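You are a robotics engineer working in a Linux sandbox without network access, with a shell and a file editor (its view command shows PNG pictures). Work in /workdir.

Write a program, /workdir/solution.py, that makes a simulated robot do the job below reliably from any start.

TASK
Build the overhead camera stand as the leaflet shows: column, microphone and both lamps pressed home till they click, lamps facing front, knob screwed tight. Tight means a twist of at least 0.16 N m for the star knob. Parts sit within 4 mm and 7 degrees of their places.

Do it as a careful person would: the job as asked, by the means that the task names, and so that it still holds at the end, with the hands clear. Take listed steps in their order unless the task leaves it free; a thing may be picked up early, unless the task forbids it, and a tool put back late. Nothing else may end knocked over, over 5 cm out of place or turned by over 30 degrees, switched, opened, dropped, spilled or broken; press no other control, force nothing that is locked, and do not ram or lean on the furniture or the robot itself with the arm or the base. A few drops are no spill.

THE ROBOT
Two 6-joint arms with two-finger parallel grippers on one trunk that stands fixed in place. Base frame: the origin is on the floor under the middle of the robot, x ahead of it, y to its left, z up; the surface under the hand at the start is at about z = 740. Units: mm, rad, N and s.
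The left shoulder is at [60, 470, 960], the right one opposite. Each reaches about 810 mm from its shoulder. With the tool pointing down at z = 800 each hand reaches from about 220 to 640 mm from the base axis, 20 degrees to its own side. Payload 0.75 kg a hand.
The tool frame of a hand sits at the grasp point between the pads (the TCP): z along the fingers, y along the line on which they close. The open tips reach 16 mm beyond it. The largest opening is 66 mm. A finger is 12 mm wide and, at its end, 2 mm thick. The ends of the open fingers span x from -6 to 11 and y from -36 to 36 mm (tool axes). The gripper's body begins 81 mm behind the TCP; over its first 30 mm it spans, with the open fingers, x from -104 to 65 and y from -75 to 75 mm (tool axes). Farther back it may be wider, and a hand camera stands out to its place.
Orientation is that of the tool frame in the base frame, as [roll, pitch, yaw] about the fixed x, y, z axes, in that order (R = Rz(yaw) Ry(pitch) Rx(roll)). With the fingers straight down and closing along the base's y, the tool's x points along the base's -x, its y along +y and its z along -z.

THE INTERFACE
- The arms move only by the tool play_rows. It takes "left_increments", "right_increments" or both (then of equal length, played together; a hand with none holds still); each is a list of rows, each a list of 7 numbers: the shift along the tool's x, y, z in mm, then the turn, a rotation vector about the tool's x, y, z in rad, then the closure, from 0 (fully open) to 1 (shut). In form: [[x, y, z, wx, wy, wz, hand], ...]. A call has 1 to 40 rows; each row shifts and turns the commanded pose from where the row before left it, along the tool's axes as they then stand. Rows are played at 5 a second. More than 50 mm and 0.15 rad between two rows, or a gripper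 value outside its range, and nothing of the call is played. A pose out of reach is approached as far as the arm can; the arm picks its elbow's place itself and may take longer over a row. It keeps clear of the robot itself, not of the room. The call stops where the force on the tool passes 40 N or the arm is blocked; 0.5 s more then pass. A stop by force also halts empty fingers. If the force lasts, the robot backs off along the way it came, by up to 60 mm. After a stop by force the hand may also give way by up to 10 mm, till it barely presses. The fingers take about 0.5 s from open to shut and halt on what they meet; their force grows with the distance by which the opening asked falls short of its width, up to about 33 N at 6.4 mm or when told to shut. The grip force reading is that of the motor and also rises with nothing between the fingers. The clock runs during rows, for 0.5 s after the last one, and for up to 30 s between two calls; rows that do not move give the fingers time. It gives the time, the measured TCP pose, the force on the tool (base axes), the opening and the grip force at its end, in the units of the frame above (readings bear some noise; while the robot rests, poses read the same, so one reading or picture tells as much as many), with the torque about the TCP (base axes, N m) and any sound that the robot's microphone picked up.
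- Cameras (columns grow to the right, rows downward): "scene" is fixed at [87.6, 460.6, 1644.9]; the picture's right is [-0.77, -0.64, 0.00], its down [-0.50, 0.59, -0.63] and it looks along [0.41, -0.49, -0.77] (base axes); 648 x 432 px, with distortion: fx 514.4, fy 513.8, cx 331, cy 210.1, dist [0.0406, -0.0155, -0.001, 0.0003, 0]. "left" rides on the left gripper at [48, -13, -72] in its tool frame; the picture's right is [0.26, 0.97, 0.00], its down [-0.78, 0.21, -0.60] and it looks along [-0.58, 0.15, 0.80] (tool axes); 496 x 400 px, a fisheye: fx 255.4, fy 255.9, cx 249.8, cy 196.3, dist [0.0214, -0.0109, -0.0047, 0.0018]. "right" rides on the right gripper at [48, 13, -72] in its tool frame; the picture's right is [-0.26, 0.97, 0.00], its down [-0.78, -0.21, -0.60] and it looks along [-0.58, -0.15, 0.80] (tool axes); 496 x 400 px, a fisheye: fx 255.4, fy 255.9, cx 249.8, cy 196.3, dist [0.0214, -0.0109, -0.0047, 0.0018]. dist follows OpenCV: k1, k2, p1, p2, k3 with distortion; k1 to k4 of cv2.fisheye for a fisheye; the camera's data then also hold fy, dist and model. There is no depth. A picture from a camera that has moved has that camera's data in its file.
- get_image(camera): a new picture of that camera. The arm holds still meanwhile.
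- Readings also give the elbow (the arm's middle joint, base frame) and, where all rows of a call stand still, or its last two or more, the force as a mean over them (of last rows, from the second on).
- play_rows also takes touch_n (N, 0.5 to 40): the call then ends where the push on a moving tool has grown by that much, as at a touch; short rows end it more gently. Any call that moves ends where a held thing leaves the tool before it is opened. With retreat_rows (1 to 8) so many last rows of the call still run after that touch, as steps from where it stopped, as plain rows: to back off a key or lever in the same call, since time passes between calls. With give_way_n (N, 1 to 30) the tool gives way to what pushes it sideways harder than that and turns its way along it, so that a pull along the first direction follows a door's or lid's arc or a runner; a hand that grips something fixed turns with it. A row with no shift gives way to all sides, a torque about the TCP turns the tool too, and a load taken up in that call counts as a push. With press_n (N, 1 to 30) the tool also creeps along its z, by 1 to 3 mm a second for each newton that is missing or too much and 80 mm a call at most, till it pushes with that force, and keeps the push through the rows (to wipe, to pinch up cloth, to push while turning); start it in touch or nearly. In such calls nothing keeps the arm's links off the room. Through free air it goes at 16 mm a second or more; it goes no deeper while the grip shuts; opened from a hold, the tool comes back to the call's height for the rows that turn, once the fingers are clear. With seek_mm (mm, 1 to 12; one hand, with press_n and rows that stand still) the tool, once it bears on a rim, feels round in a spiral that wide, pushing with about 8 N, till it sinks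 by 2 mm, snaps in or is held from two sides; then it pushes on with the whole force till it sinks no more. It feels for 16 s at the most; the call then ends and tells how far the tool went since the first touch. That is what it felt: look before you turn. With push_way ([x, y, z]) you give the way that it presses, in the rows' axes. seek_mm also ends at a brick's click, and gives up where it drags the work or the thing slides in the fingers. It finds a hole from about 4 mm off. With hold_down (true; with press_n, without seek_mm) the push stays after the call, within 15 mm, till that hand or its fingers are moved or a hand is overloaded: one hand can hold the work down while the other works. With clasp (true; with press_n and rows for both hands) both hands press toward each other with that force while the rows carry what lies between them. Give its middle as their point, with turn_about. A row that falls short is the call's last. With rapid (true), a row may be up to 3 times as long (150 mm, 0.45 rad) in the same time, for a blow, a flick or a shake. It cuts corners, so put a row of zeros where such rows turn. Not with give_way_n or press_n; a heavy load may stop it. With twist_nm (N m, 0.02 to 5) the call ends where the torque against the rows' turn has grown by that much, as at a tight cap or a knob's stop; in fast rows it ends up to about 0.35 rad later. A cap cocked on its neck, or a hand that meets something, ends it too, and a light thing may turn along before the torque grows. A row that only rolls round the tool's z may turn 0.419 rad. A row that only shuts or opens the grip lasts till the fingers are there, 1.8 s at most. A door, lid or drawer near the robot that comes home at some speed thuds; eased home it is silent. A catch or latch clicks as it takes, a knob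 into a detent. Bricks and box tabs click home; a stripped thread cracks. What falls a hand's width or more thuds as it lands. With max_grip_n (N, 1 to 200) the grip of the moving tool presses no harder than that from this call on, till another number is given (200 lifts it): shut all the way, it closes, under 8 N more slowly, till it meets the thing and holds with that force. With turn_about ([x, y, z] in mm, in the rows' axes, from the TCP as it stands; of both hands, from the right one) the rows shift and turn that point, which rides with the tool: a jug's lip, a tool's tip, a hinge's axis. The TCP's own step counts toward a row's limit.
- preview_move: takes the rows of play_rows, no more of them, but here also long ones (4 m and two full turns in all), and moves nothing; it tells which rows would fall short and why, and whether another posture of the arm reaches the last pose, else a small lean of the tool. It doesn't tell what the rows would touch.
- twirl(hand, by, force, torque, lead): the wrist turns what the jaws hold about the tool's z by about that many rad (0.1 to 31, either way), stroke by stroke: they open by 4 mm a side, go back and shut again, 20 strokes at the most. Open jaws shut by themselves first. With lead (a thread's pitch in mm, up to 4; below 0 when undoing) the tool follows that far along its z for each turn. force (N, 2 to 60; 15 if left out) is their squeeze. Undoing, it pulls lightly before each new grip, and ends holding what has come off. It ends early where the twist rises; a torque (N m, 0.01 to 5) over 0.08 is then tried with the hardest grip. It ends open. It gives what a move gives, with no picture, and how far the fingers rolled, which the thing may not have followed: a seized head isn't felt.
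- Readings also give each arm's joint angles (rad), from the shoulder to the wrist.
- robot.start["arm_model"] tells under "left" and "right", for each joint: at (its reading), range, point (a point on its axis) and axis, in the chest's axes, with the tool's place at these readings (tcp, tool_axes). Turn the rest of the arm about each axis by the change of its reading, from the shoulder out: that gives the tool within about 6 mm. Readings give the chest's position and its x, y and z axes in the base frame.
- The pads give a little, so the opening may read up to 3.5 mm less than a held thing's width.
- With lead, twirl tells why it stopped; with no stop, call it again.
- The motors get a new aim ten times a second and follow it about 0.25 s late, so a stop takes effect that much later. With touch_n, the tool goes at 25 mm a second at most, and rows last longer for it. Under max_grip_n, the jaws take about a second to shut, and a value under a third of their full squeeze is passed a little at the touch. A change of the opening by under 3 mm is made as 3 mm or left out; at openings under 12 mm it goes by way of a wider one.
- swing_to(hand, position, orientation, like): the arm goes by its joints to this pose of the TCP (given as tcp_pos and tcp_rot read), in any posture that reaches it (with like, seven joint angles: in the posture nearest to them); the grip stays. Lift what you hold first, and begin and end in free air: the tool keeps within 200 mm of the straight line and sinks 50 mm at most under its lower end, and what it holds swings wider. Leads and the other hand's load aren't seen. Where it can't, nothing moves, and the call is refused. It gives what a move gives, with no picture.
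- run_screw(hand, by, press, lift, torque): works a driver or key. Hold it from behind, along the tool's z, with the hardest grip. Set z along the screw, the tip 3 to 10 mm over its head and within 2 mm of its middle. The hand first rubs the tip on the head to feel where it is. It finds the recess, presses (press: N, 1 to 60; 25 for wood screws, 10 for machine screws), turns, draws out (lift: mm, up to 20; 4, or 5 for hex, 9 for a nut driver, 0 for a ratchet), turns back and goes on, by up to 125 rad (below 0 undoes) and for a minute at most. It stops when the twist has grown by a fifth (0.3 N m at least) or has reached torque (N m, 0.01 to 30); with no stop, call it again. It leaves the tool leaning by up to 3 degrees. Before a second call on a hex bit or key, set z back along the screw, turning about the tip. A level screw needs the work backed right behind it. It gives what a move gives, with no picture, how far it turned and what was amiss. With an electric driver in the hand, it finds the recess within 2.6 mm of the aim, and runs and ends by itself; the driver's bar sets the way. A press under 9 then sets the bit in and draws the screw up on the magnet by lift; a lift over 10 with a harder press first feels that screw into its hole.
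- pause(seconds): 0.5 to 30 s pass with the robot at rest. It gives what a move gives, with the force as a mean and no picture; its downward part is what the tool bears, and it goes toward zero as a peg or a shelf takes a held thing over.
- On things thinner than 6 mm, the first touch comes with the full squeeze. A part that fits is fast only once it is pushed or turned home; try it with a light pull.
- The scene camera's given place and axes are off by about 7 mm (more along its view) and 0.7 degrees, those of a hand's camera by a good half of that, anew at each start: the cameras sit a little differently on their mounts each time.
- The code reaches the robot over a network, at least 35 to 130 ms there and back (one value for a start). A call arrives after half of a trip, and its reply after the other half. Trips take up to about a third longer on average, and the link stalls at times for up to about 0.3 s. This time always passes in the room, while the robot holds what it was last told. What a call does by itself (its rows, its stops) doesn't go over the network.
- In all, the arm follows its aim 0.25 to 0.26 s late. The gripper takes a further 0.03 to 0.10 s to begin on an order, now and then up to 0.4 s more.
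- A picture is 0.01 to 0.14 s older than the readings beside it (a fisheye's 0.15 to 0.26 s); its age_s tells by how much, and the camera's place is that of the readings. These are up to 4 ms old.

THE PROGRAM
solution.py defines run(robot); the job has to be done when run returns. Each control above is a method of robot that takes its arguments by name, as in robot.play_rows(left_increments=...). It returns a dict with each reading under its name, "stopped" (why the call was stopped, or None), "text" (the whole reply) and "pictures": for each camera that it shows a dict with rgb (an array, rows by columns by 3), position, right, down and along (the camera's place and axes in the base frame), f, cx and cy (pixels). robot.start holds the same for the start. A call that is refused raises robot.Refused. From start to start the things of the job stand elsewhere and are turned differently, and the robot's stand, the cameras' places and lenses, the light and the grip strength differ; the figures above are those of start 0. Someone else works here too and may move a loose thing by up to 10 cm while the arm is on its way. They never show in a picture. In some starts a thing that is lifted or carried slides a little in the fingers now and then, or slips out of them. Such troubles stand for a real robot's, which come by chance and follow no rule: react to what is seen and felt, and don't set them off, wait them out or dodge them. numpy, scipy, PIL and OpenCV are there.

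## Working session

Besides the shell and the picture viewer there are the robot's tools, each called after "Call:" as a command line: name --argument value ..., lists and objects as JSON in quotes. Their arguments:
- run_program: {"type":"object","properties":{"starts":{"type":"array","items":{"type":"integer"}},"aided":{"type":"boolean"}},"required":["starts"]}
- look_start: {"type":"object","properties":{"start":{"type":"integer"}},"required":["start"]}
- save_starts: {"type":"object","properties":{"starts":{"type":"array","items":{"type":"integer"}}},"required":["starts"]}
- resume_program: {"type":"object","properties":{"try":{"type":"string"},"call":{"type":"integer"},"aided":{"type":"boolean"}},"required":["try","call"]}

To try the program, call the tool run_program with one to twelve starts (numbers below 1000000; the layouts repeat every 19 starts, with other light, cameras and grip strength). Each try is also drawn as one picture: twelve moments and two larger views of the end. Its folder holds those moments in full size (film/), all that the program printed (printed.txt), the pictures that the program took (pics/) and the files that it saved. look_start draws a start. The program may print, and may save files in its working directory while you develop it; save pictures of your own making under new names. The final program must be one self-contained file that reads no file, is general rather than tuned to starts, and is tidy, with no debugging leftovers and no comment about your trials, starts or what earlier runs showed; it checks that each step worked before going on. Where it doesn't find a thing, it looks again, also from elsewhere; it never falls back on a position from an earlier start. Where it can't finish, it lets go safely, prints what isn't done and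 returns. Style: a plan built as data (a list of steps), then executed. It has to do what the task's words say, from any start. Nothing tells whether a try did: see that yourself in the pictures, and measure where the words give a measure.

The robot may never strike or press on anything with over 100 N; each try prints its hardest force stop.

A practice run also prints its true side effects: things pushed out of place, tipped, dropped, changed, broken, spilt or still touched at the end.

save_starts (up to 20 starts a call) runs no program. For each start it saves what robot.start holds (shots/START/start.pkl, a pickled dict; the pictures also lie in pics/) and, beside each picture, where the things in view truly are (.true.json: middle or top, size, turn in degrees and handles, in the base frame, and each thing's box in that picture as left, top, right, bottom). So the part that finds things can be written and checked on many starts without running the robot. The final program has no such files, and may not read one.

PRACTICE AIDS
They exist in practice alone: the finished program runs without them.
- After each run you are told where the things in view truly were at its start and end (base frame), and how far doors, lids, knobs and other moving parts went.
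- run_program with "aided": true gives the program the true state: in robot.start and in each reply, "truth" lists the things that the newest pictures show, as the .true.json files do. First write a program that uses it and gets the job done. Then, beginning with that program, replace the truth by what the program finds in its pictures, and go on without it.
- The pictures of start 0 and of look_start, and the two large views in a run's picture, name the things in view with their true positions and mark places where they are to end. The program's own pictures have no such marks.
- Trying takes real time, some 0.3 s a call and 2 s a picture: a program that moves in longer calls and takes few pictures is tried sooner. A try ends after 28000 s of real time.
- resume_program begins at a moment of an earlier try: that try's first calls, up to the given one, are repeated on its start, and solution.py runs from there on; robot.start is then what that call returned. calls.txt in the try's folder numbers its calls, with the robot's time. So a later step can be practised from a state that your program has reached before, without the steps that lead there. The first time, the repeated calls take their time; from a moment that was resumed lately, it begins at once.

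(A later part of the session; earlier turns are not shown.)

```bash
cd /workdir && ls -la . src exp && wc -l src/*.py
```

```text
.:
total 84
drwxr-xr-x 10 agent agent  4096 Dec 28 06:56 .
drwxr-xr-x 22 root  root   4096 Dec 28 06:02 ..
drwxr-xr-x  2 agent agent  4096 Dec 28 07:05 __pycache__
-rwxr-xr-x  1 agent agent   151 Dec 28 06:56 build.sh
drwxr-xr-x  2 agent agent  4096 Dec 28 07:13 exp
-rw-r--r--  1 agent agent   622 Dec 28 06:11 mont.py
drwxr-xr-x  2 agent agent  4096 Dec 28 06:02 pics
drwxr-xr-x 21 agent agent  4096 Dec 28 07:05 runs
drwxr-xr-x 21 agent agent  4096 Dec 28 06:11 shots
-rw-r--r--  1 agent agent 30875 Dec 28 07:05 solution.py
drwxr-xr-x  2 agent agent  4096 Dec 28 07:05 src
drwxr-xr-x  3 agent agent  4096 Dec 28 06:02 start0
drwxr-xr-x  2 agent agent  4096 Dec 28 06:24 tmp

exp:
total 9972
drwxr-xr-x  2 agent agent     4096 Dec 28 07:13 .
drwxr-xr-x 10 agent agent     4096 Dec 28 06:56 ..
-rw-r--r--  1 agent agent    11944 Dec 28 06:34 ba.pkl
-rw-r--r--  1 agent agent     2812 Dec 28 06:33 ba.py
-rw-r--r--  1 agent agent     2886 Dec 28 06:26 base.py
-rw-r--r--  1 agent agent     1520 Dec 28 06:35 cal.py
-rw-r--r--  1 agent agent     1770 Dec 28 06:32 cam0.py
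-rw-r--r--  1 agent agent     7412 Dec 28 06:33 cams.pkl
-rw-r--r--  1 agent agent 10078701 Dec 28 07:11 col.pkl
-rw-r--r--  1 agent agent     1238 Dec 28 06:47 fing0.py
-rw-r--r--  1 agent agent     3088 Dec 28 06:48 fing1.py
-rw-r--r--  1 agent agent      660 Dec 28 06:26 fr.py
-rw-r--r--  1 agent agent      677 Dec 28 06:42 fr2.py
-rw-r--r--  1 agent agent      432 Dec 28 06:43 fr3.py
-rw-r--r--  1 agent agent     1070 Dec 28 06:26 kin.py
-rw-r--r--  1 agent agent     1235 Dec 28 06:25 kin0.py
-rw-r--r--  1 agent agent      392 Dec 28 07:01 lib.py
-rw-r--r--  1 agent agent     4308 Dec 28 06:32 mdl.py
-rw-r--r--  1 agent agent      988 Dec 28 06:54 q1.py
-rw-r--r--  1 agent agent      495 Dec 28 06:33 show.py
-rw-r--r--  1 agent agent      600 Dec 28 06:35 stiff.py
-rw-r--r--  1 agent agent      495 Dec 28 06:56 t1.py
-rw-r--r--  1 agent agent     3205 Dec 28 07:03 t2.py
-rw-r--r--  1 agent agent     1103 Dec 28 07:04 t3.py
-rw-r--r--  1 agent agent      705 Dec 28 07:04 t4.py
-rw-r--r--  1 agent agent      406 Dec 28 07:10 t5.py
-rw-r--r--  1 agent agent     1369 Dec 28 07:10 t6.py
-rw-r--r--  1 agent agent     3321 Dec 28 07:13 t7.py
-rw-r--r--  1 agent agent      597 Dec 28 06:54 top.py

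src:
total 80
drwxr-xr-x  2 agent agent  4096 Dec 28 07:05 .
drwxr-xr-x 10 agent agent  4096 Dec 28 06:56 ..
-rw-r--r--  1 agent agent  1975 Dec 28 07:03 a_geom.py
-rw-r--r--  1 agent agent  9538 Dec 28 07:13 b_shape.py
-rw-r--r--  1 agent agent  7517 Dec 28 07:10 c_arm.py
-rw-r--r--  1 agent agent 15468 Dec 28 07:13 d_view.py
-rw-r--r--  1 agent agent  1894 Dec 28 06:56 e1.py
-rw-r--r--  1 agent agent  1289 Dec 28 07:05 e2.py
-rw-r--r--  1 agent agent  5409 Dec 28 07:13 e_parts.py
-rw-r--r--  1 agent agent  9507 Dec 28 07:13 f_world.py
-rw-r--r--  1 agent agent  1376 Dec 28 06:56 x_dev.py
   94 src/a_geom.py
  193 src/b_shape.py
  157 src/c_arm.py
  278 src/d_view.py
   31 src/e1.py
   23 src/e2.py
  115 src/e_parts.py
  195 src/f_world.py
   41 src/x_dev.py
 1127 total
```

```bash
cd /workdir && cat src/a_geom.py src/b_shape.py
```

```text
from itertools import product
from types import SimpleNamespace

import cv2
import numpy as np
from scipy.spatial.transform import Rotation

EX, EY, EZ = np.eye(3)


# ---------------------------------------------------------------- geometry
def unit(v):
    return v / np.maximum(np.linalg.norm(v, axis=-1, keepdims=True), 1e-9)


def norm(v):
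    return float(np.linalg.norm(v))


def rot(w):
    return cv2.Rodrigues(np.array(w, float))[0]


def rotvec(R):
    return Rotation.from_matrix(R).as_rotvec()


def turn(axis, degrees):
    return rot(np.asarray(axis) * np.radians(degrees))


def pose(p=(0, 0, 0), R=None):
    T = np.eye(4)
    T[:3, 3] = p
    if R is not None:
        T[:3, :3] = R
    return T


def flat(x, y, z, yaw=0.0):
    return pose((x, y, z), turn(EZ, yaw))


def inv(T):
    return pose(-T[:3, :3].T @ T[:3, 3], T[:3, :3].T)


def carry(T, points):
    return np.asarray(points, float) @ T[:3, :3].T + T[:3, 3]


def nudged(T, d):
    """T shifted by d[:3] and turned about its own origin by d[3:], both in the outer axes."""
    return pose(T[:3, 3] + d[:3], rot(d[3:6]) @ T[:3, :3])


def shifted(T, v):
    return pose(T[:3, 3] + v, T[:3, :3])


def gap(A, B):
    """The nudge that takes B to A."""
    return np.r_[A[:3, 3] - B[:3, 3], rotvec(A[:3, :3] @ B[:3, :3].T)]


def apart(A, B):
    d = gap(A, B)
    return norm(d[:3]), float(np.degrees(norm(d[3:])))


def lever(a):
    """Turns a nudge about one point into the same nudge about the point a further on."""
    M = np.eye(6)
    M[:3, 3:] = np.cross(np.eye(3), a).T
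    return M


def spread(xy, z, tilt, yaw):
    """Standard deviations of a nudge, from mm and degrees."""
    return np.r_[xy, xy, z, np.radians([tilt, tilt, yaw])]


def yaw_of(T):
    return float(np.degrees(np.arctan2(T[1, 0], T[0, 0])))


def tilt_of(T):
    return float(np.degrees(np.arccos(np.clip(T[2, 2], -1, 1))))


def wrap(angle, period=360.0):
    return (angle + period / 2) % period - period / 2


# ---------------------------------------------------------------- shapes
class Solid:
    """A box, an upright cylinder or a ball, given by its bounds, with at most one pocket."""

    def __init__(self, kind, lo, hi, paint=None, pocket=None):
        self.kind, self.paint, self.pocket = kind, paint, pocket
        self.lo, self.hi = np.array(lo, float), np.array(hi, float)
        self.mid, self.half = (self.lo + self.hi) / 2, (self.hi - self.lo) / 2

    def span(self, eye, rays):
        """Where the lines eye + t * rays enter and leave."""
        o = eye - self.mid
        d = np.where(np.abs(rays) < 1e-9, 1e-9, rays)
        t0, t1 = (-self.half - o) / d, (self.half - o) / d
        enter, leave = np.minimum(t0, t1).max(1), np.maximum(t0, t1).min(1)
        if self.kind != 'box':
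            k = 3 if self.kind == 'ball' else 2
            a, b = (d[:, :k] ** 2).sum(1), d[:, :k] @ o[:k]
            disc = b * b - a * (o[:k] @ o[:k] - self.half[0] ** 2)
            root = np.sqrt(np.maximum(disc, 0))
            enter = np.maximum(enter, (-b - root) / a)
            leave = np.where(disc > 0, np.minimum(leave, (-b + root) / a), -np.inf)
        return enter, leave

    def hit(self, eye, rays):
        """The first t at which each line is in the material, inf where it misses."""
        enter, leave = self.span(eye, rays)
        if self.pocket is not None:
            a, b = self.pocket.span(eye, rays)
            enter = np.where((a <= enter + 1e-6) & (b > enter), b, enter)
        return np.where((leave > enter + 1e-6) & (enter > 0), enter, np.inf)

    def distance(self, points):
        d = np.abs(points - self.mid)
        if self.kind == 'ball':
            return np.linalg.norm(d, axis=1) - self.half[0]
        if self.kind == 'round':
            d = np.c_[np.hypot(d[:, 0], d[:, 1]) - self.half[0], d[:, 2] - self.half[2]]
        else:
            d = d - self.half
        return np.linalg.norm(np.maximum(d, 0), axis=1) + np.minimum(d.max(1), 0)


class Shape:
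    """Solids, and points along the lines that they show in a picture."""

    def __init__(self, pitch=2.0):
        self.pitch, self.solids, self.limbs, self.lines = pitch, [], [], []
        self.packed = None

    def _add(self, points, along, n1, n2, fillet, weight):
        n = len(points)
        cols = [np.broadcast_to(v, (n, 3)) for v in (points, along, n1, n2)]
        self.lines.append(np.c_[np.hstack(cols), np.tile([fillet, weight, len(self.lines)], (n, 1))])

    def line(self, a, b, n1=EZ, n2=EZ, fillet=0.0, weight=1.0):
        a, b = np.array(a, float), np.array(b, float)
        length = norm(b - a)
        trim = min(0.3 * length, 1.0 + fillet) / length
        s = np.linspace(trim, 1 - trim, max(2, int(length / self.pitch + 0.37)))[:, None]
        self._add(a + s * (b - a), unit(b - a), n1, n2, fillet, weight)

    def ring(self, x, y, z, r, up=1.0, out=1.0, fillet=0.0, weight=1.0):
        a = np.linspace(0, 2 * np.pi, max(12, int(6.28 * r / self.pitch)), endpoint=False)
        radial = np.c_[np.cos(a), np.sin(a), 0 * a]
        self._add(r * radial + [x, y, z], np.cross(EZ, radial), up * EZ,
                  out * radial if out else up * EZ, fillet, weight)

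    def frame(self, x, y, z, sx, sy, up=1.0, out=1.0, fillet=0.0, weight=1.0):
        c = np.array([x, y, z])
        for n, t, a, b in ((EX, EY, sx, sy), (EY, EX, sy, sx)):
            for s in (-1, 1):
                m = c + s * n * a / 2
                self.line(m - t * b / 2, m + t * b / 2, up * EZ, out * s * n if out else up * EZ, fillet, weight)

    def posts(self, x, y, sx, sy, z0, z1, out=1.0, fillet=0.0, weight=1.0):
        for i in (-1, 1):
            for j in (-1, 1):
                px, py = x + i * sx / 2, y + j * sy / 2
                self.line((px, py, z0), (px, py, z1), out * i * EX, out * j * EY, fillet, weight)

    def box(self, x, y, sx, sy, z0, z1, paint, fillet=0.0, hole=None, foot=0.5, weight=1.0):
        """hole is (sx, sy, floor); foot is the weight of the lower edges."""
        self.frame(x, y, z1, sx, sy, 1, 1, fillet, weight)
        self.posts(x, y, sx, sy, z0, z1, 1, fillet, weight)
        if foot:
            self.frame(x, y, z0, sx, sy, -1, 1, fillet, foot)
        pocket = None
        if hole:
            hx, hy, floor = hole
            self.frame(x, y, z1, hx, hy, 1, -1, 0, weight)
            pocket = Solid('box', (x - hx / 2, y - hy / 2, floor), (x + hx / 2, y + hy / 2, z1 + 1))
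        self.solids.append(Solid('box', (x - sx / 2, y - sy / 2, z0), (x + sx / 2, y + sy / 2, z1), paint, pocket))

    def drum(self, x, y, r, z0, z1, paint, fillet=0.0, bore=None, top=1.0, foot=0.5, side=1.0):
        if top:
            self.ring(x, y, z1, r, 1, 1, fillet, top)
        if foot:
            self.ring(x, y, z0, r, -1, 1, fillet, foot)
        pocket = None
        if bore:
            self.ring(x, y, z1, bore, 1, -1)
            self.ring(x, y, z0, bore, -1, -1)
            pocket = Solid('round', (x - bore, y - bore, z0 - 1), (x + bore, y + bore, z1 + 1))
        self.solids.append(Solid('round', (x - r, y - r, z0), (x + r, y + r, z1), paint, pocket))
        if side:
            self.limbs.append((self.solids[-1], side))

    def ball(self, z, r, paint):
        self.solids.append(Solid('ball', (-r, -r, z - r), (r, r, z + r), paint))
        self.limbs.append((self.solids[-1], 1.0))

    def patch(self, lo, hi, paint):
        """A flat rectangle of another colour on a face."""
        lo, hi = np.array(lo, float), np.array(hi, float)
        a, b = np.eye(3)[hi > lo] * (hi - lo)
        normal = (hi == lo) * np.sign(lo)
        corners = [lo, lo + a, hi, lo + b]
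        for i in range(4):
            self.line(corners[i - 1], corners[i], normal, normal)
        self.solids.append(Solid('box', lo - 0.1 * (hi == lo), hi + 0.1 * (hi == lo), paint))

    def bounds(self):
        return np.min([s.lo for s in self.solids], axis=0), np.max([s.hi for s in self.solids], axis=0)

    def corners(self):
        return np.array(list(product(*zip(*self.bounds()))))

    def skin(self, pitch=9.0):
        """Points spread over the surface."""
        points = []
        for s in self.solids:
            grid = np.array(list(product(*[np.linspace(-1, 1, int(2 * h / pitch) + 2 + (s.kind != 'box'))
                                           for h in s.half])))
            grid = grid[np.abs(grid).max(1) > 0.99]
            k = {'box': 0, 'round': 2, 'ball': 3}[s.kind]
            if k:
                grid[:, :k] = unit(grid[:, :k]) * np.abs(grid[:, :k]).max(1, keepdims=True)
            points.append(s.mid + grid * s.half)
        return np.vstack(points)

    def core(self, count=40):
        """Points spread through the material, each with its paint."""
        solids = [s for s in self.solids if s.paint and s.half.min() > 3]
        shares = np.array([np.prod(np.sort(s.half)[1:]) for s in solids])
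        rng, out = np.random.default_rng(0), []
        for s, share in zip(solids, shares / shares.sum()):
            points = s.mid + np.clip(rng.uniform(-1.3, 1.3, (400, 3)), -1, 1) * np.maximum(s.half - 2, 1)
            out += [(p, s.paint) for p in points[s.distance(points) < -0.9][:round(count * share)]]
        return out

    def outline(self, eye):
        """The lines that face the eye, in the shape's own axes: a row for each point, with its place,
        its direction, the place of the unrounded edge, a weight and the line's number."""
        if self.packed is None:
            self.packed = np.vstack(self.lines)
        L = self.packed
        P, D, n1, n2, r = L[:, 0:3], L[:, 3:6], L[:, 6:9], L[:, 9:12], L[:, 12:13]
        axis = P - r * (n1 + n2)
        sight = unit(eye - axis)
        a, b = (sight * n1).sum(1), (sight * n2).sum(1)
        graze = unit(np.cross(D, sight))
        graze *= np.sign((graze * (n1 + n2)).sum(1, keepdims=True))
        crease = np.minimum(a, b) > 0.05
        seen = axis + r * np.where(crease[:, None], unit(n1 + n2), graze)
        weight = L[:, 13] * (np.maximum(a, b) > 0.08) * np.where(crease & (r[:, 0] > 0.9), 0.4, 1.0)
        out = [np.c_[seen, D, P, weight, L[:, 14]]]
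        for k, (s, w) in enumerate(self.limbs):
            number, radius, v = len(self.lines) + 2 * k, s.half[0], eye - s.mid
            if s.kind == 'ball':
                c = min(radius / norm(v), 0.99)
                e1 = unit(np.cross(v, [0.31, 0.52, 0.8]))
                t = np.linspace(0, 2 * np.pi, 32, endpoint=False)[:, None]
                radial = np.cos(t) * e1 + np.sin(t) * np.cross(unit(v), e1)
                points = s.mid + radius * (c * unit(v) + np.sqrt(1 - c * c) * radial)
                out.append(np.c_[points, np.cross(unit(v), radial), points, np.tile([w, number], (32, 1))])
                continue
            c = min(radius / max(norm(v[:2]), 1e-6), 1.0)
            z = np.linspace(-1, 1, max(2, int(2 * s.half[2] / self.pitch)))[:, None] * (s.half[2] - 1) * EZ
            for side in (0, 1):
                t = np.arctan2(v[1], v[0]) + (2 * side - 1) * np.arccos(c)
                points = s.mid + z + radius * np.array([np.cos(t), np.sin(t), 0])
                out.append(np.c_[points, np.tile(EZ, (len(z), 1)), points,
                                 np.tile([w * (c < 0.8), number + side], (len(z), 1))])
        return np.vstack(out)

    def hit(self, eye, rays):
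        return np.array([s.hit(eye, rays) for s in self.solids])

    def distance(self, points):
        return np.min([s.distance(points) for s in self.solids], axis=0)
```

```bash
cd /workdir && cat src/c_arm.py src/d_view.py
```

```text
# ---------------------------------------------------------------- arms
UPPER_ARM, FOREARM, WRIST_TO_TCP = np.array([59.55, 0, 300]), 300.0, 199.8
ELBOW_SET = np.arctan2(UPPER_ARM[0], UPPER_ARM[2])
JOINT_LOW = np.array([-2.9, -1.7, ELBOW_SET + 0.42, -2.9, 0.22, -2.95])
JOINT_HIGH = np.array([2.9, 1.1, 2.75, 2.9, 2.08, 2.95])
JOINT_LAG = np.array([[-4, -24, -8, -4, -6, -5.5], [3, 16, 6, 3, 5, 5.5]]) / 1000
WIDEST = 66.0


class Trouble(Exception):
    """Something has not gone as it was meant to."""


def facing(heading, lean=0.0):
    """Tool axes with the fingers down, leant by some degrees toward a heading."""
    return turn(EZ, heading) @ turn(EY, -lean) @ np.diag([-1.0, 1.0, -1.0])


class Arm:
    """One arm. Its joints are read with constant errors, which the pictures bring to light."""

    def __init__(self, robot, side):
        self.robot, self.side = robot, side
        model = robot.start['arm_model'][side]
        self.shoulder = np.array(robot.start['chest position']) + model['point'][1]
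        self.outward = np.sign(self.shoulder[1])
        self.offset = np.zeros(6)
        self.read(robot.start)
        self.bracket = inv(self.chain(self.q)[0]) @ View(robot.start['pictures'][side]).T
        self.mount = self.bracket.copy()
        self.aim, self.lag, self.sense = self.q.copy(), JOINT_LAG.copy(), np.zeros(6)
        self.opening, self.load = WIDEST, None

    def chain(self, q):
        """The tool's pose, its Jacobian, and the places of elbow and wrist."""
        waist = rot(EZ * q[0])
        fore = waist @ rot(EY * (q[1] + q[2]))
        rolled = fore @ rot(EZ * q[3])
        R = rolled @ rot(EY * q[4]) @ rot(EZ * q[5])
        elbow = self.shoulder + waist @ rot(EY * q[1]) @ UPPER_ARM
        wrist = elbow + FOREARM * fore[:, 2]
        p = wrist + WRIST_TO_TCP * R[:, 2]
        axes = np.array([EZ, waist[:, 1], waist[:, 1], fore[:, 2], rolled[:, 1], R[:, 2]])
        levers = p - np.array([self.shoulder, self.shoulder, elbow, wrist, wrist, wrist])
        return pose(p, R), np.vstack([np.cross(axes, levers).T, axes.T]), elbow, wrist

    def solve(self, T):
        """Joint angles for one tool pose or for many."""
        R = T[..., :3, :3]
        x, y, z = np.moveaxis(T[..., :3, 3] - WRIST_TO_TCP * R[..., 2] - self.shoulder, -1, 0)
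        upper, far = norm(UPPER_ARM), np.sqrt(x * x + y * y + z * z)
        bend = np.arccos(np.clip((far ** 2 - upper ** 2 - FOREARM ** 2) / (2 * upper * FOREARM), -1, 1))
        rise = np.arctan2(np.hypot(x, y), z) - np.arctan2(FOREARM * np.sin(bend), upper + FOREARM * np.cos(bend))
        waist, pitch = np.arctan2(y, x), rise + bend
        c, s, cp, sp = np.cos(waist), np.sin(waist), np.cos(pitch), np.sin(pitch)
        back = np.stack([c * cp, s * cp, -sp, -s, c, 0 * c, c * sp, s * sp, cp], -1)
        M = back.reshape(R.shape) @ R
        return np.stack([waist, rise - ELBOW_SET, bend + ELBOW_SET, np.arctan2(M[..., 1, 2], M[..., 0, 2]),
                         np.arccos(np.clip(M[..., 2, 2], -1, 1)), np.arctan2(M[..., 2, 1], -M[..., 2, 0])], -1)

    def room(self, q):
        """How far the joints are from their limits, in rad."""
        return np.minimum(q - self.offset - JOINT_LOW, JOINT_HIGH - q + self.offset).min(-1)

    @property
    def joints(self):
        return self.q + self.offset

    @property
    def T(self):
        return self.chain(self.joints)[0]

    def read(self, reply):
        R = Rotation.from_euler('xyz', reply[self.side + '_tcp_rot']).as_matrix()
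        self.q = self.solve(pose(reply[self.side + '_tcp_pos'], R))
        self.width = reply[self.side + '_grip_width']
        self.force = np.array(reply.get(self.side + '_mean force', reply[self.side + '_wrist_force']))
        self.stopped = reply['stopped']
        self.clicked = 'click' in reply['text']

    def command(self, aims, rest=2, **options):
        """Take the motors' aim through these joint angles, a row or more for each."""
        closure = float(np.clip(1 - self.opening / WIDEST, 0, 1))
        rows, T = [], self.chain(self.aim)[0]
        for aim in aims:
            d = gap(self.chain(aim)[0], T)
            n = int(max(norm(d[:3]) / 48, norm(d[3:]) / 0.14)) + 1
            for _ in range(n):
                rows.append([*map(float, (d.reshape(2, 3) @ T[:3, :3]).ravel() / n), closure])
                T = nudged(T, d / n)
        rows += [[0.0] * 6 + [closure]] * rest
        for i in range(0, len(rows), 40):
            self.read(self.robot.play_rows(**{self.side + '_increments': rows[i:i + 40]}, **options))
            if self.stopped:
                self.aim, self.sense = self.q.copy(), np.zeros(6)
                return False
        self.aim = self.solve(T)
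        return True

    def follow(self, path, free=True, **options):
        """Go through these joint angles, aiming beyond them by what friction holds back."""
        start, before = self.q, self.sense
        here, aims = start, []
        for q in np.asarray(path) - self.offset:
            self.sense = np.clip(self.sense + (q - here) / 0.0006, -1, 1)
            aims.append(q + self.lag.mean(0) + self.sense * (self.lag[1] - self.lag[0]) / 2)
            here = q
        done = self.command(aims, **options)
        if done and free:
            miss = np.where(np.abs(self.sense) == 1, here - self.q, 0)
            reversed_ = (before * self.sense < 0) & (np.abs(here - start).max() < 0.05)
            self.lag += [miss * ((self.sense < 0) | ~reversed_), miss * ((self.sense > 0) | ~reversed_)]
            band = JOINT_LAG[1] - JOINT_LAG[0]
            band = np.clip(self.lag[1] - self.lag[0], 0.5 * band, 1.5 * band)
            self.lag = self.lag.mean(0) + [-band / 2, band / 2]
        return done

    def straight(self, A, B, step):
        """Joint angles along the straight way from A to B, in steps that ease off at the end."""
        d = gap(B, A)
        n = int(1.3 * max(norm(d[:3]) / step, norm(d[3:]) / 0.1)) + 1
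        shares = np.sin(np.arange(1, n + 1) * np.pi / 2 / n)
        return self.solve(np.array([nudged(A, s * d) for s in shares]))

    def glide(self, T, step=12.0, **options):
        path = self.straight(self.T, T, step)
        if self.room(path).min() < -0.12:
            raise Trouble('the way is out of reach')
        return self.follow(path, **options)

    def settle(self, T, within=0.7, point=(0, 0, 0), tries=4):
        """Correct the pose until a point of the tool is where it should be."""
        for _ in range(tries):
            miss = carry(T, point) - carry(self.T, point)
            if norm(miss * [1, 1, 0.6]) < within and apart(T, self.T)[1] < 0.4 + 0.2 * within:
                break
            self.glide(T)

    def grip(self, opening, **options):
        self.opening = opening
        return self.command([], rest=5, **options)

    def resync(self):
        """In free air, give the motors an aim that is known."""
        T = self.chain(self.q)[0]
        aim = self.q.copy()
        self.read(self.robot.swing_to(hand=self.side, position=T[:3, 3].tolist(),
                                      orientation=Rotation.from_matrix(T[:3, :3]).as_euler('xyz').tolist()))
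        self.aim, self.lag, self.sense = aim, JOINT_LAG.copy(), np.zeros(6)

    def picture(self):
        view = View(self.robot.get_image(camera=self.side)['pictures'][self.side])
        self.q = self.solve(view.T @ inv(self.bracket))
        view.arm, view.q, view.opening, view.T = self, self.q, self.width, self.T @ self.mount
        return view


# ---------------------------------------------------------------- pictures
class View:
    """One picture, its lens, and the camera's pose as far as it is known."""

    def __init__(self, picture):
        self.rgb = np.asarray(picture['rgb'])
        self.height, self.width = self.rgb.shape[:2]
        self.focal = np.array([picture['f'], picture.get('fy', picture['f'])], float)
        self.centre = np.array([picture['cx'], picture['cy']], float)
        self.dist = np.array(picture.get('dist', np.zeros(5)), float)
        self.fisheye = picture.get('model') == 'fisheye'
        axes = np.array([picture[k] for k in ('right', 'down', 'along')], float).T
        self.T = pose(picture['position'], Rotation.from_matrix(axes).as_matrix())
        self.smooth = cv2.GaussianBlur(self.rgb.astype(np.float32), (0, 0), 0.7)
        self.free = np.zeros((self.height, self.width), np.uint8)
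        self.free[3:-3, 3:-3] = 1
        if self.fisheye:
            v, u = np.indices(self.free.shape)
            self.free[np.hypot(u - self.centre[0], v - self.centre[1]) > 1.03 * self.focal[0]] = 0

    def pixels(self, points):
        """Pixels of points in the outer frame."""
        x = (np.asarray(points, float) - self.T[:3, 3]) @ self.T[:3, :3]
        k = self.dist
        if self.fisheye:
            r = np.maximum(np.hypot(x[..., 0], x[..., 1]), 1e-9)
            t = np.minimum(np.arctan2(r, x[..., 2]), 1.6)
            s = t * t
            xy = x[..., :2] * (t * (1 + s * (k[0] + s * (k[1] + s * (k[2] + s * k[3])))) / r)[..., None]
        else:
            a, b = np.moveaxis(np.clip(x[..., :2] / np.maximum(x[..., 2:], 1e-3), -1.2, 1.2), -1, 0)
            s = a * a + b * b
            g = 1 + s * (k[0] + s * (k[1] + s * k[4]))
            xy = np.stack([a * g + 2 * k[2] * a * b + k[3] * (s + 2 * a * a),
                           b * g + k[2] * (s + 2 * b * b) + 2 * k[3] * a * b], -1)
        return xy * self.focal + self.centre

    def rays(self, pixels):
        xy = (np.asarray(pixels, float).reshape(-1, 2) - self.centre) / self.focal
        k = self.dist
        if self.fisheye:
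            r = np.maximum(np.linalg.norm(xy, axis=1), 1e-9)
            t = r
            for _ in range(4):
                s = t * t
                t = r / (1 + s * (k[0] + s * (k[1] + s * (k[2] + s * k[3]))))
            x = np.c_[xy * (np.sin(t) / r)[:, None], np.cos(t)]
        else:
            x = unit(np.c_[cv2.undistortPoints(xy[:, None], np.eye(3), k)[:, 0], np.ones(len(xy))])
        return x @ self.T[:3, :3].T

    def on_level(self, pixels, z):
        d = self.rays(pixels)
        return self.T[:3, 3] + d * ((z - self.T[2, 3]) / np.minimum(d[:, 2], -1e-3))[:, None]

    def at(self, image, uv):
        """An image's values at these pixels, zero outside."""
        u, v = np.rint(uv[..., 0]).astype(int), np.rint(uv[..., 1]).astype(int)
        inside = (u >= 0) & (u < self.width) & (v >= 0) & (v < self.height)
        values = image[np.clip(v, 0, self.height - 1), np.clip(u, 0, self.width - 1)]
        return values * (inside if values.ndim == inside.ndim else inside[..., None])

    def sort_colours(self, cast=None):
        """Rate each pixel for each paint, against the table's grey. Gives the camera's colour cast."""
        log = np.log(self.smooth + 2)
        uv = np.mgrid[0:self.width:6, 0:self.height:6].reshape(2, -1).T
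        spots = self.at(log, uv[(self.at(self.free, uv) > 0) & (self.rays(uv)[:, 2] < -0.25)])
        spots = spots if len(spots) > 50 else log[self.free > 0]
        spots = spots[spots[:, 1] > np.percentile(spots[:, 1], 88) - 0.42]
        if cast is None:
            tint = spots - spots[:, 1:2]
            cast = np.median(tint[tint[:, 2] > np.percentile(tint[:, 2], 45)], axis=0)
        log -= np.float32(cast + np.median(spots[:, 1]))
        a, b, light = log[..., 0] - log[..., 1], log[..., 2] - log[..., 1], log[..., 1]
        hue, vivid = np.degrees(np.arctan2(-b, a)), np.hypot(a, b)
        warm = ramp(0.5 * a - 0.85 * b, 0.10, 0.17)
        grey = ramp(vivid, 0.3, 0.2) * (1 - warm)
        plain = np.clip(np.dstack([400 * a, 400 * b, 200 * light])[::3, ::3] + 128, 0, 255).astype(np.uint8)
        odd = cv2.absdiff(plain, cv2.medianBlur(plain, 31)).max(2)
        paints = dict(wood=warm * ramp(vivid, 0.62, 0.48) * ramp(hue, 30, 42) * ramp(light, -0.9, -0.6),
                      yellow=ramp(vivid, 0.42, 0.6) * ramp(np.abs(hue - 78), 19, 13),
                      orange=ramp(vivid, 0.34, 0.5) * ramp(np.abs(hue - 44), 19, 13),
                      red=ramp(vivid, 0.25, 0.45) * ramp(np.abs(hue - 6), 24, 15),
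                      teal=ramp(-a, 0.12, 0.3) * ramp(np.abs(b), 0.32, 0.2),
                      dark=ramp(light, -0.25, -0.5) * ramp(vivid, 0.55, 0.4),
                      metal=np.maximum(grey, 0.35 * ramp(vivid, 0.4, 0.3)) * ramp(light, -0.95, -0.6),
                      white=np.maximum(grey, 0.35 * ramp(vivid, 0.4, 0.3)) * ramp(light, -0.7, -0.35),
                      light=ramp(light, -0.75, -0.4),
                      odd=cv2.resize(ramp(odd, 8, 24), (self.width, self.height)))
        self.paints = {name: (255 * rating).astype(np.uint8) for name, rating in paints.items()}
        return cast

    def border(self, solid, T):
        """The outline, in pixels, of the box round a solid."""
        corners = carry(T, list(product(*zip(solid.lo, solid.hi))))
        if (carry(inv(self.T), corners)[:, 2] < 3).any():
            return None
        share = np.linspace(0, 1, 5)[:, None]
        points = np.vstack([a + share * (b - a) for a, b in rim(corners, self.T)])
        return np.rint(self.pixels(points)).astype(np.int32)

    def unexplained(self, paint, bodies):
        """The pixels of a paint that stand out and belong to none of these bodies."""
        rating = self.paints[paint].copy()
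        if paint in ('metal', 'white'):
            rating = cv2.multiply(rating, self.paints['odd'], scale=1 / 255)
        alike = ('metal', 'white') if paint in ('metal', 'white') else (paint,)
        for shape, T in bodies:
            for solid in shape.solids:
                border = self.border(solid, T) if solid.paint in alike else None
                if border is not None:
                    cv2.fillPoly(rating, [border], 0)
                    cv2.polylines(rating, [border], True, 0, 3)
        return rating

    def colours(self, shape, T, others):
        """How well the picture's colours bear out a shape, from 0 to 1."""
        uv = self.pixels(carry(T, shape.corners()))
        lo, hi = uv.min(0), uv.max(0)
        lo, hi = np.maximum(lo - 0.15 * (hi - lo), 0), np.minimum(hi + 0.15 * (hi - lo), self.free.shape[::-1])
        uv = np.mgrid[lo[0]:hi[0]:28j, lo[1]:hi[1]:28j].reshape(2, -1).T
        uv = uv[self.at(self.free, uv) > 0]
        eye, rays = self.T[:3, 3], self.rays(uv)
        depth = shape.hit(carry(inv(T), eye), rays @ T[:3, :3])
        inside = np.isfinite(depth.min(0))
        shown = inside & ~self.hidden(eye + rays * np.minimum(depth.min(0), 1e4)[:, None], others)
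        agree, count = 0.0, 0.0
        for i, solid in enumerate(shape.solids):
            if solid.paint:
                own = uv[shown & (depth.argmin(0) == i)]
                agree, count = agree + self.at(self.paints[solid.paint], own).sum() / 255, count + len(own)
        spill = self.at(self.unexplained(shape.solids[0].paint, others), uv[~inside]).sum() / 255
        return float(agree / max(count, 1)), float(spill / max(count, 1))

    def hidden(self, points, bodies, slack=1.2):
        """Which points lie behind one of the bodies, given as (shape, pose)."""
        eye = self.T[:3, 3]
        rays = points - eye
        reach = 1 - slack / np.linalg.norm(rays, axis=1)
        out = np.zeros(len(points), bool)
        for shape, T in bodies:
            if shape.solids and len(points):
                out |= shape.hit(carry(inv(T), eye), rays @ T[:3, :3]).min(0) < reach
        return out

    def in_line(self, shape, T, bodies):
        """Those of the bodies that may stand between the camera and a shape."""
        def cone(shape, T):
            lo, hi = shape.bounds()
            sight = carry(T, (lo + hi) / 2) - self.T[:3, 3]
            return unit(sight), np.arcsin(min(1.0, norm(hi - lo) / 2 / norm(sight)))
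        if not shape.solids:
            return []
        sight, width = cone(shape, T)
        return [body for body in bodies for other, extra in [cone(*body)]
                if np.arccos(np.clip(sight @ other, -1, 1)) < width + extra]

    def marks(self, shape, T, others=(), spacing=3.5):
        """The points of a shape's lines that this picture shows."""
        rows = shape.outline(carry(inv(T), self.T[:3, 3]))
        index = np.nonzero(rows[:, 9] > 0)[0]
        rows = rows[index]
        X = carry(T, rows[:, :3])
        uv = self.pixels(X)
        step = self.pixels(X + 0.5 * rows[:, 3:6] @ T[:3, :3].T) - uv
        pitch = 2 * np.linalg.norm(step, axis=1) * shape.pitch
        stride = np.clip(np.rint(spacing / np.maximum(pitch, 0.1)), 1, 8).astype(int)
        keep = index % stride == 0
        keep[keep] = ~self.hidden(carry(T, rows[keep, 6:9]), [(shape, T)])
        whole = (rows[keep, 9] * stride[keep]).sum()
        keep &= self.at(self.free, uv) > 0
        keep[keep] = ~self.hidden(X[keep], others)
        X, uv, normal = X[keep], uv[keep], unit(step[keep])[:, ::-1] * [-1, 1]
        pull = np.stack([((self.pixels(X + 0.01 * e) - uv) * normal).sum(1) * 100 for e in np.eye(3)], 1)
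        return SimpleNamespace(uv=uv, normal=normal, weight=rows[keep, 9], line=rows[keep, 10].astype(int),
                               share=(rows[keep, 9] * stride[keep]).sum() / max(whole, 1e-6),
                               scale=np.linalg.norm(pull, axis=1), pull=np.c_[pull, np.cross(X - T[:3, 3], pull)])

    def edges(self, marks, reach):
        """Offsets along each mark's normal, and how strong an edge lies at each."""
        d = np.arange(-reach - 1, reach + 1.01, 0.5)
        spots = (marks.uv[:, None] + d[None, :, None] * marks.normal[:, None]).astype(np.float32)
        along = (marks.normal[:, None, ::-1] * [1, -1]).astype(np.float32)
        colour = sum(cv2.remap(self.smooth, spots + s * along, None, cv2.INTER_LINEAR,
                               borderMode=cv2.BORDER_REPLICATE) for s in (-1.2, 0, 1.2)) / 3
        slope = (colour[:, 2:] - colour[:, :-2]) / np.sqrt(colour[:, 1:-1].mean(2, keepdims=True) + 12)
        total, count = slope.copy(), np.ones(len(slope))
        same = (marks.line[1:] == marks.line[:-1]) & (np.linalg.norm(np.diff(marks.uv, axis=0), axis=1) < 9)
        total[1:] += slope[:-1] * same[:, None, None]
        total[:-1] += slope[1:] * same[:, None, None]
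        count[1:] += same
        count[:-1] += same
        slope = total / count[:, None, None]
        grey = slope.mean(2, keepdims=True)
        strength = np.sqrt(grey[..., 0] ** 2 + 2.0 * ((slope - grey) ** 2).mean(2))
        strength *= self.at(self.free, spots[:, 1:-1])
        a, b, c = strength[:, :-2], strength[:, 1:-1], strength[:, 2:]
        peak = (b > a) & (b >= c) & (a > 0) & (c > 0)
        return d[2:-2] + peak * 0.25 * (a - c) / np.minimum(a - 2 * b + c, -1e-6), peak * b

    def match(self, marks, width):
        """For each mark the offset of the likeliest edge, and how clear that edge is (0 to 1)."""
        d, strength = self.edges(marks, np.ceil(2.2 * width + 1))
        clear = clearness(strength)
        best = np.argmax(clear * strength ** 0.3 * np.exp(-0.5 * (d / width) ** 2), axis=1)
        rows = np.arange(len(d))
        return d[rows, best], clear[rows, best]

    def scan(self, marks, cover, rng):
        """Of the nudges that a covariance allows, the one that lays most marks on edges."""
        width = np.sqrt(((marks.pull @ cover) * marks.pull).sum(1)).mean()
        reach = np.ceil(min(3 * width + 3, 45))
        clear = clearness(self.edges(marks, reach)[1], 0.45).astype(np.float32)
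        stiff = np.linalg.inv(cover)
        mean, rows = np.zeros(6), np.arange(len(clear))
        for blur in np.geomspace(max(1.0, width / 3), 0.8, 3):
            near = cv2.dilate(clear, np.ones((1, 2 * int(blur) + 1), np.uint8))
            near = cv2.blur(cv2.dilate(near, np.ones((1, 3), np.uint8)), (2 * int(blur) + 3, 1))
            near[:, [0, -1]] = near.mean(1, keepdims=True)
            tries = mean + rng.standard_normal((500, 6)) @ np.linalg.cholesky(cover).T
            tries[0] = mean
            at = np.clip(np.rint(2 * (tries @ marks.pull.T + reach)).astype(int), 0, near.shape[1] - 1)
            score = near[rows, at] @ marks.weight / marks.weight.sum() - 0.004 * ((tries @ stiff) * tries).sum(1)
            best = tries[np.argsort(-score)[:20]]
            mean, cover = best[0], np.cov(best.T) + 0.02 * cover
        return mean

    def align(self, shape, start, cover, others=(), guess=None, seed=0):
        """Fit a shape to the picture's edges, from a pose known to within a covariance."""
        rng, stiff = np.random.default_rng(seed), np.linalg.inv(cover)
        T, search = start, cover
        if guess is not None:
            near = spread(4, 50, 30, min(12, 500 / norm(np.ptp(shape.corners(), axis=0)[:2])))
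            T, search = guess, np.linalg.inv(stiff + np.diag(near ** -2.0))
        others = self.in_line(shape, T, others)
        for width in (0, 0, 1.8, 1.2, 1.0):
            marks = self.marks(shape, T, others)
            if len(marks.uv) < 8:
                return None
            if not width:
                if np.sqrt(((marks.pull @ search) * marks.pull).sum(1)).mean() > 1.2:
                    T, search = nudged(T, self.scan(marks, search, rng)), search / 9
                continue
            grain = 0.55 + 0.16 * marks.scale
            offset, clear = self.match(marks, width * np.median(grain) / 0.8)
            trust = marks.weight * clear / grain ** 2 / (1 + 0.25 * np.bincount(marks.line)[marks.line])
            step, drift = np.zeros(6), gap(T, start)
            for _ in range(4):
                miss = (offset - marks.pull @ step) / grain
                weighted = marks.pull.T * trust / (1 + (miss / width) ** 2) ** 2
                knowledge = 2 * weighted @ marks.pull
                step = np.linalg.solve(knowledge + stiff, 2 * weighted @ offset - stiff @ drift)
            T = nudged(T, step)
        hit = clear * np.exp(-0.5 * ((offset - marks.pull @ step) / grain) ** 2)
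        drift = gap(T, start)
        edges = float(hit @ marks.weight / marks.weight.sum())
        agree, spill = self.colours(shape, T, others) if shape.solids else (1.0, 0.0)
        return SimpleNamespace(T=T, knowledge=knowledge, edges=edges, agree=agree, spill=spill,
                               score=edges * agree, share=marks.share, count=float(marks.weight.sum()),
                               surprise=float(np.sqrt(drift @ stiff @ drift)))


def ramp(x, zero, one):
    return np.clip((np.float32(x) - zero) / (one - zero), 0, 1)


def rim(points, camera):
    """The pairs of points between which the outline of their hull runs, seen from a camera."""
    x = carry(inv(camera), points)
    flat_view = (x[:, :2] / np.maximum(x[:, 2:], 2)).astype(np.float32)
    hull = points[cv2.convexHull(flat_view, returnPoints=False)[:, 0]]
    return list(zip(hull, np.roll(hull, -1, axis=0)))


def clearness(strength, faint=0.2):
    return strength ** 2 / (strength ** 2 + faint ** 2)
```

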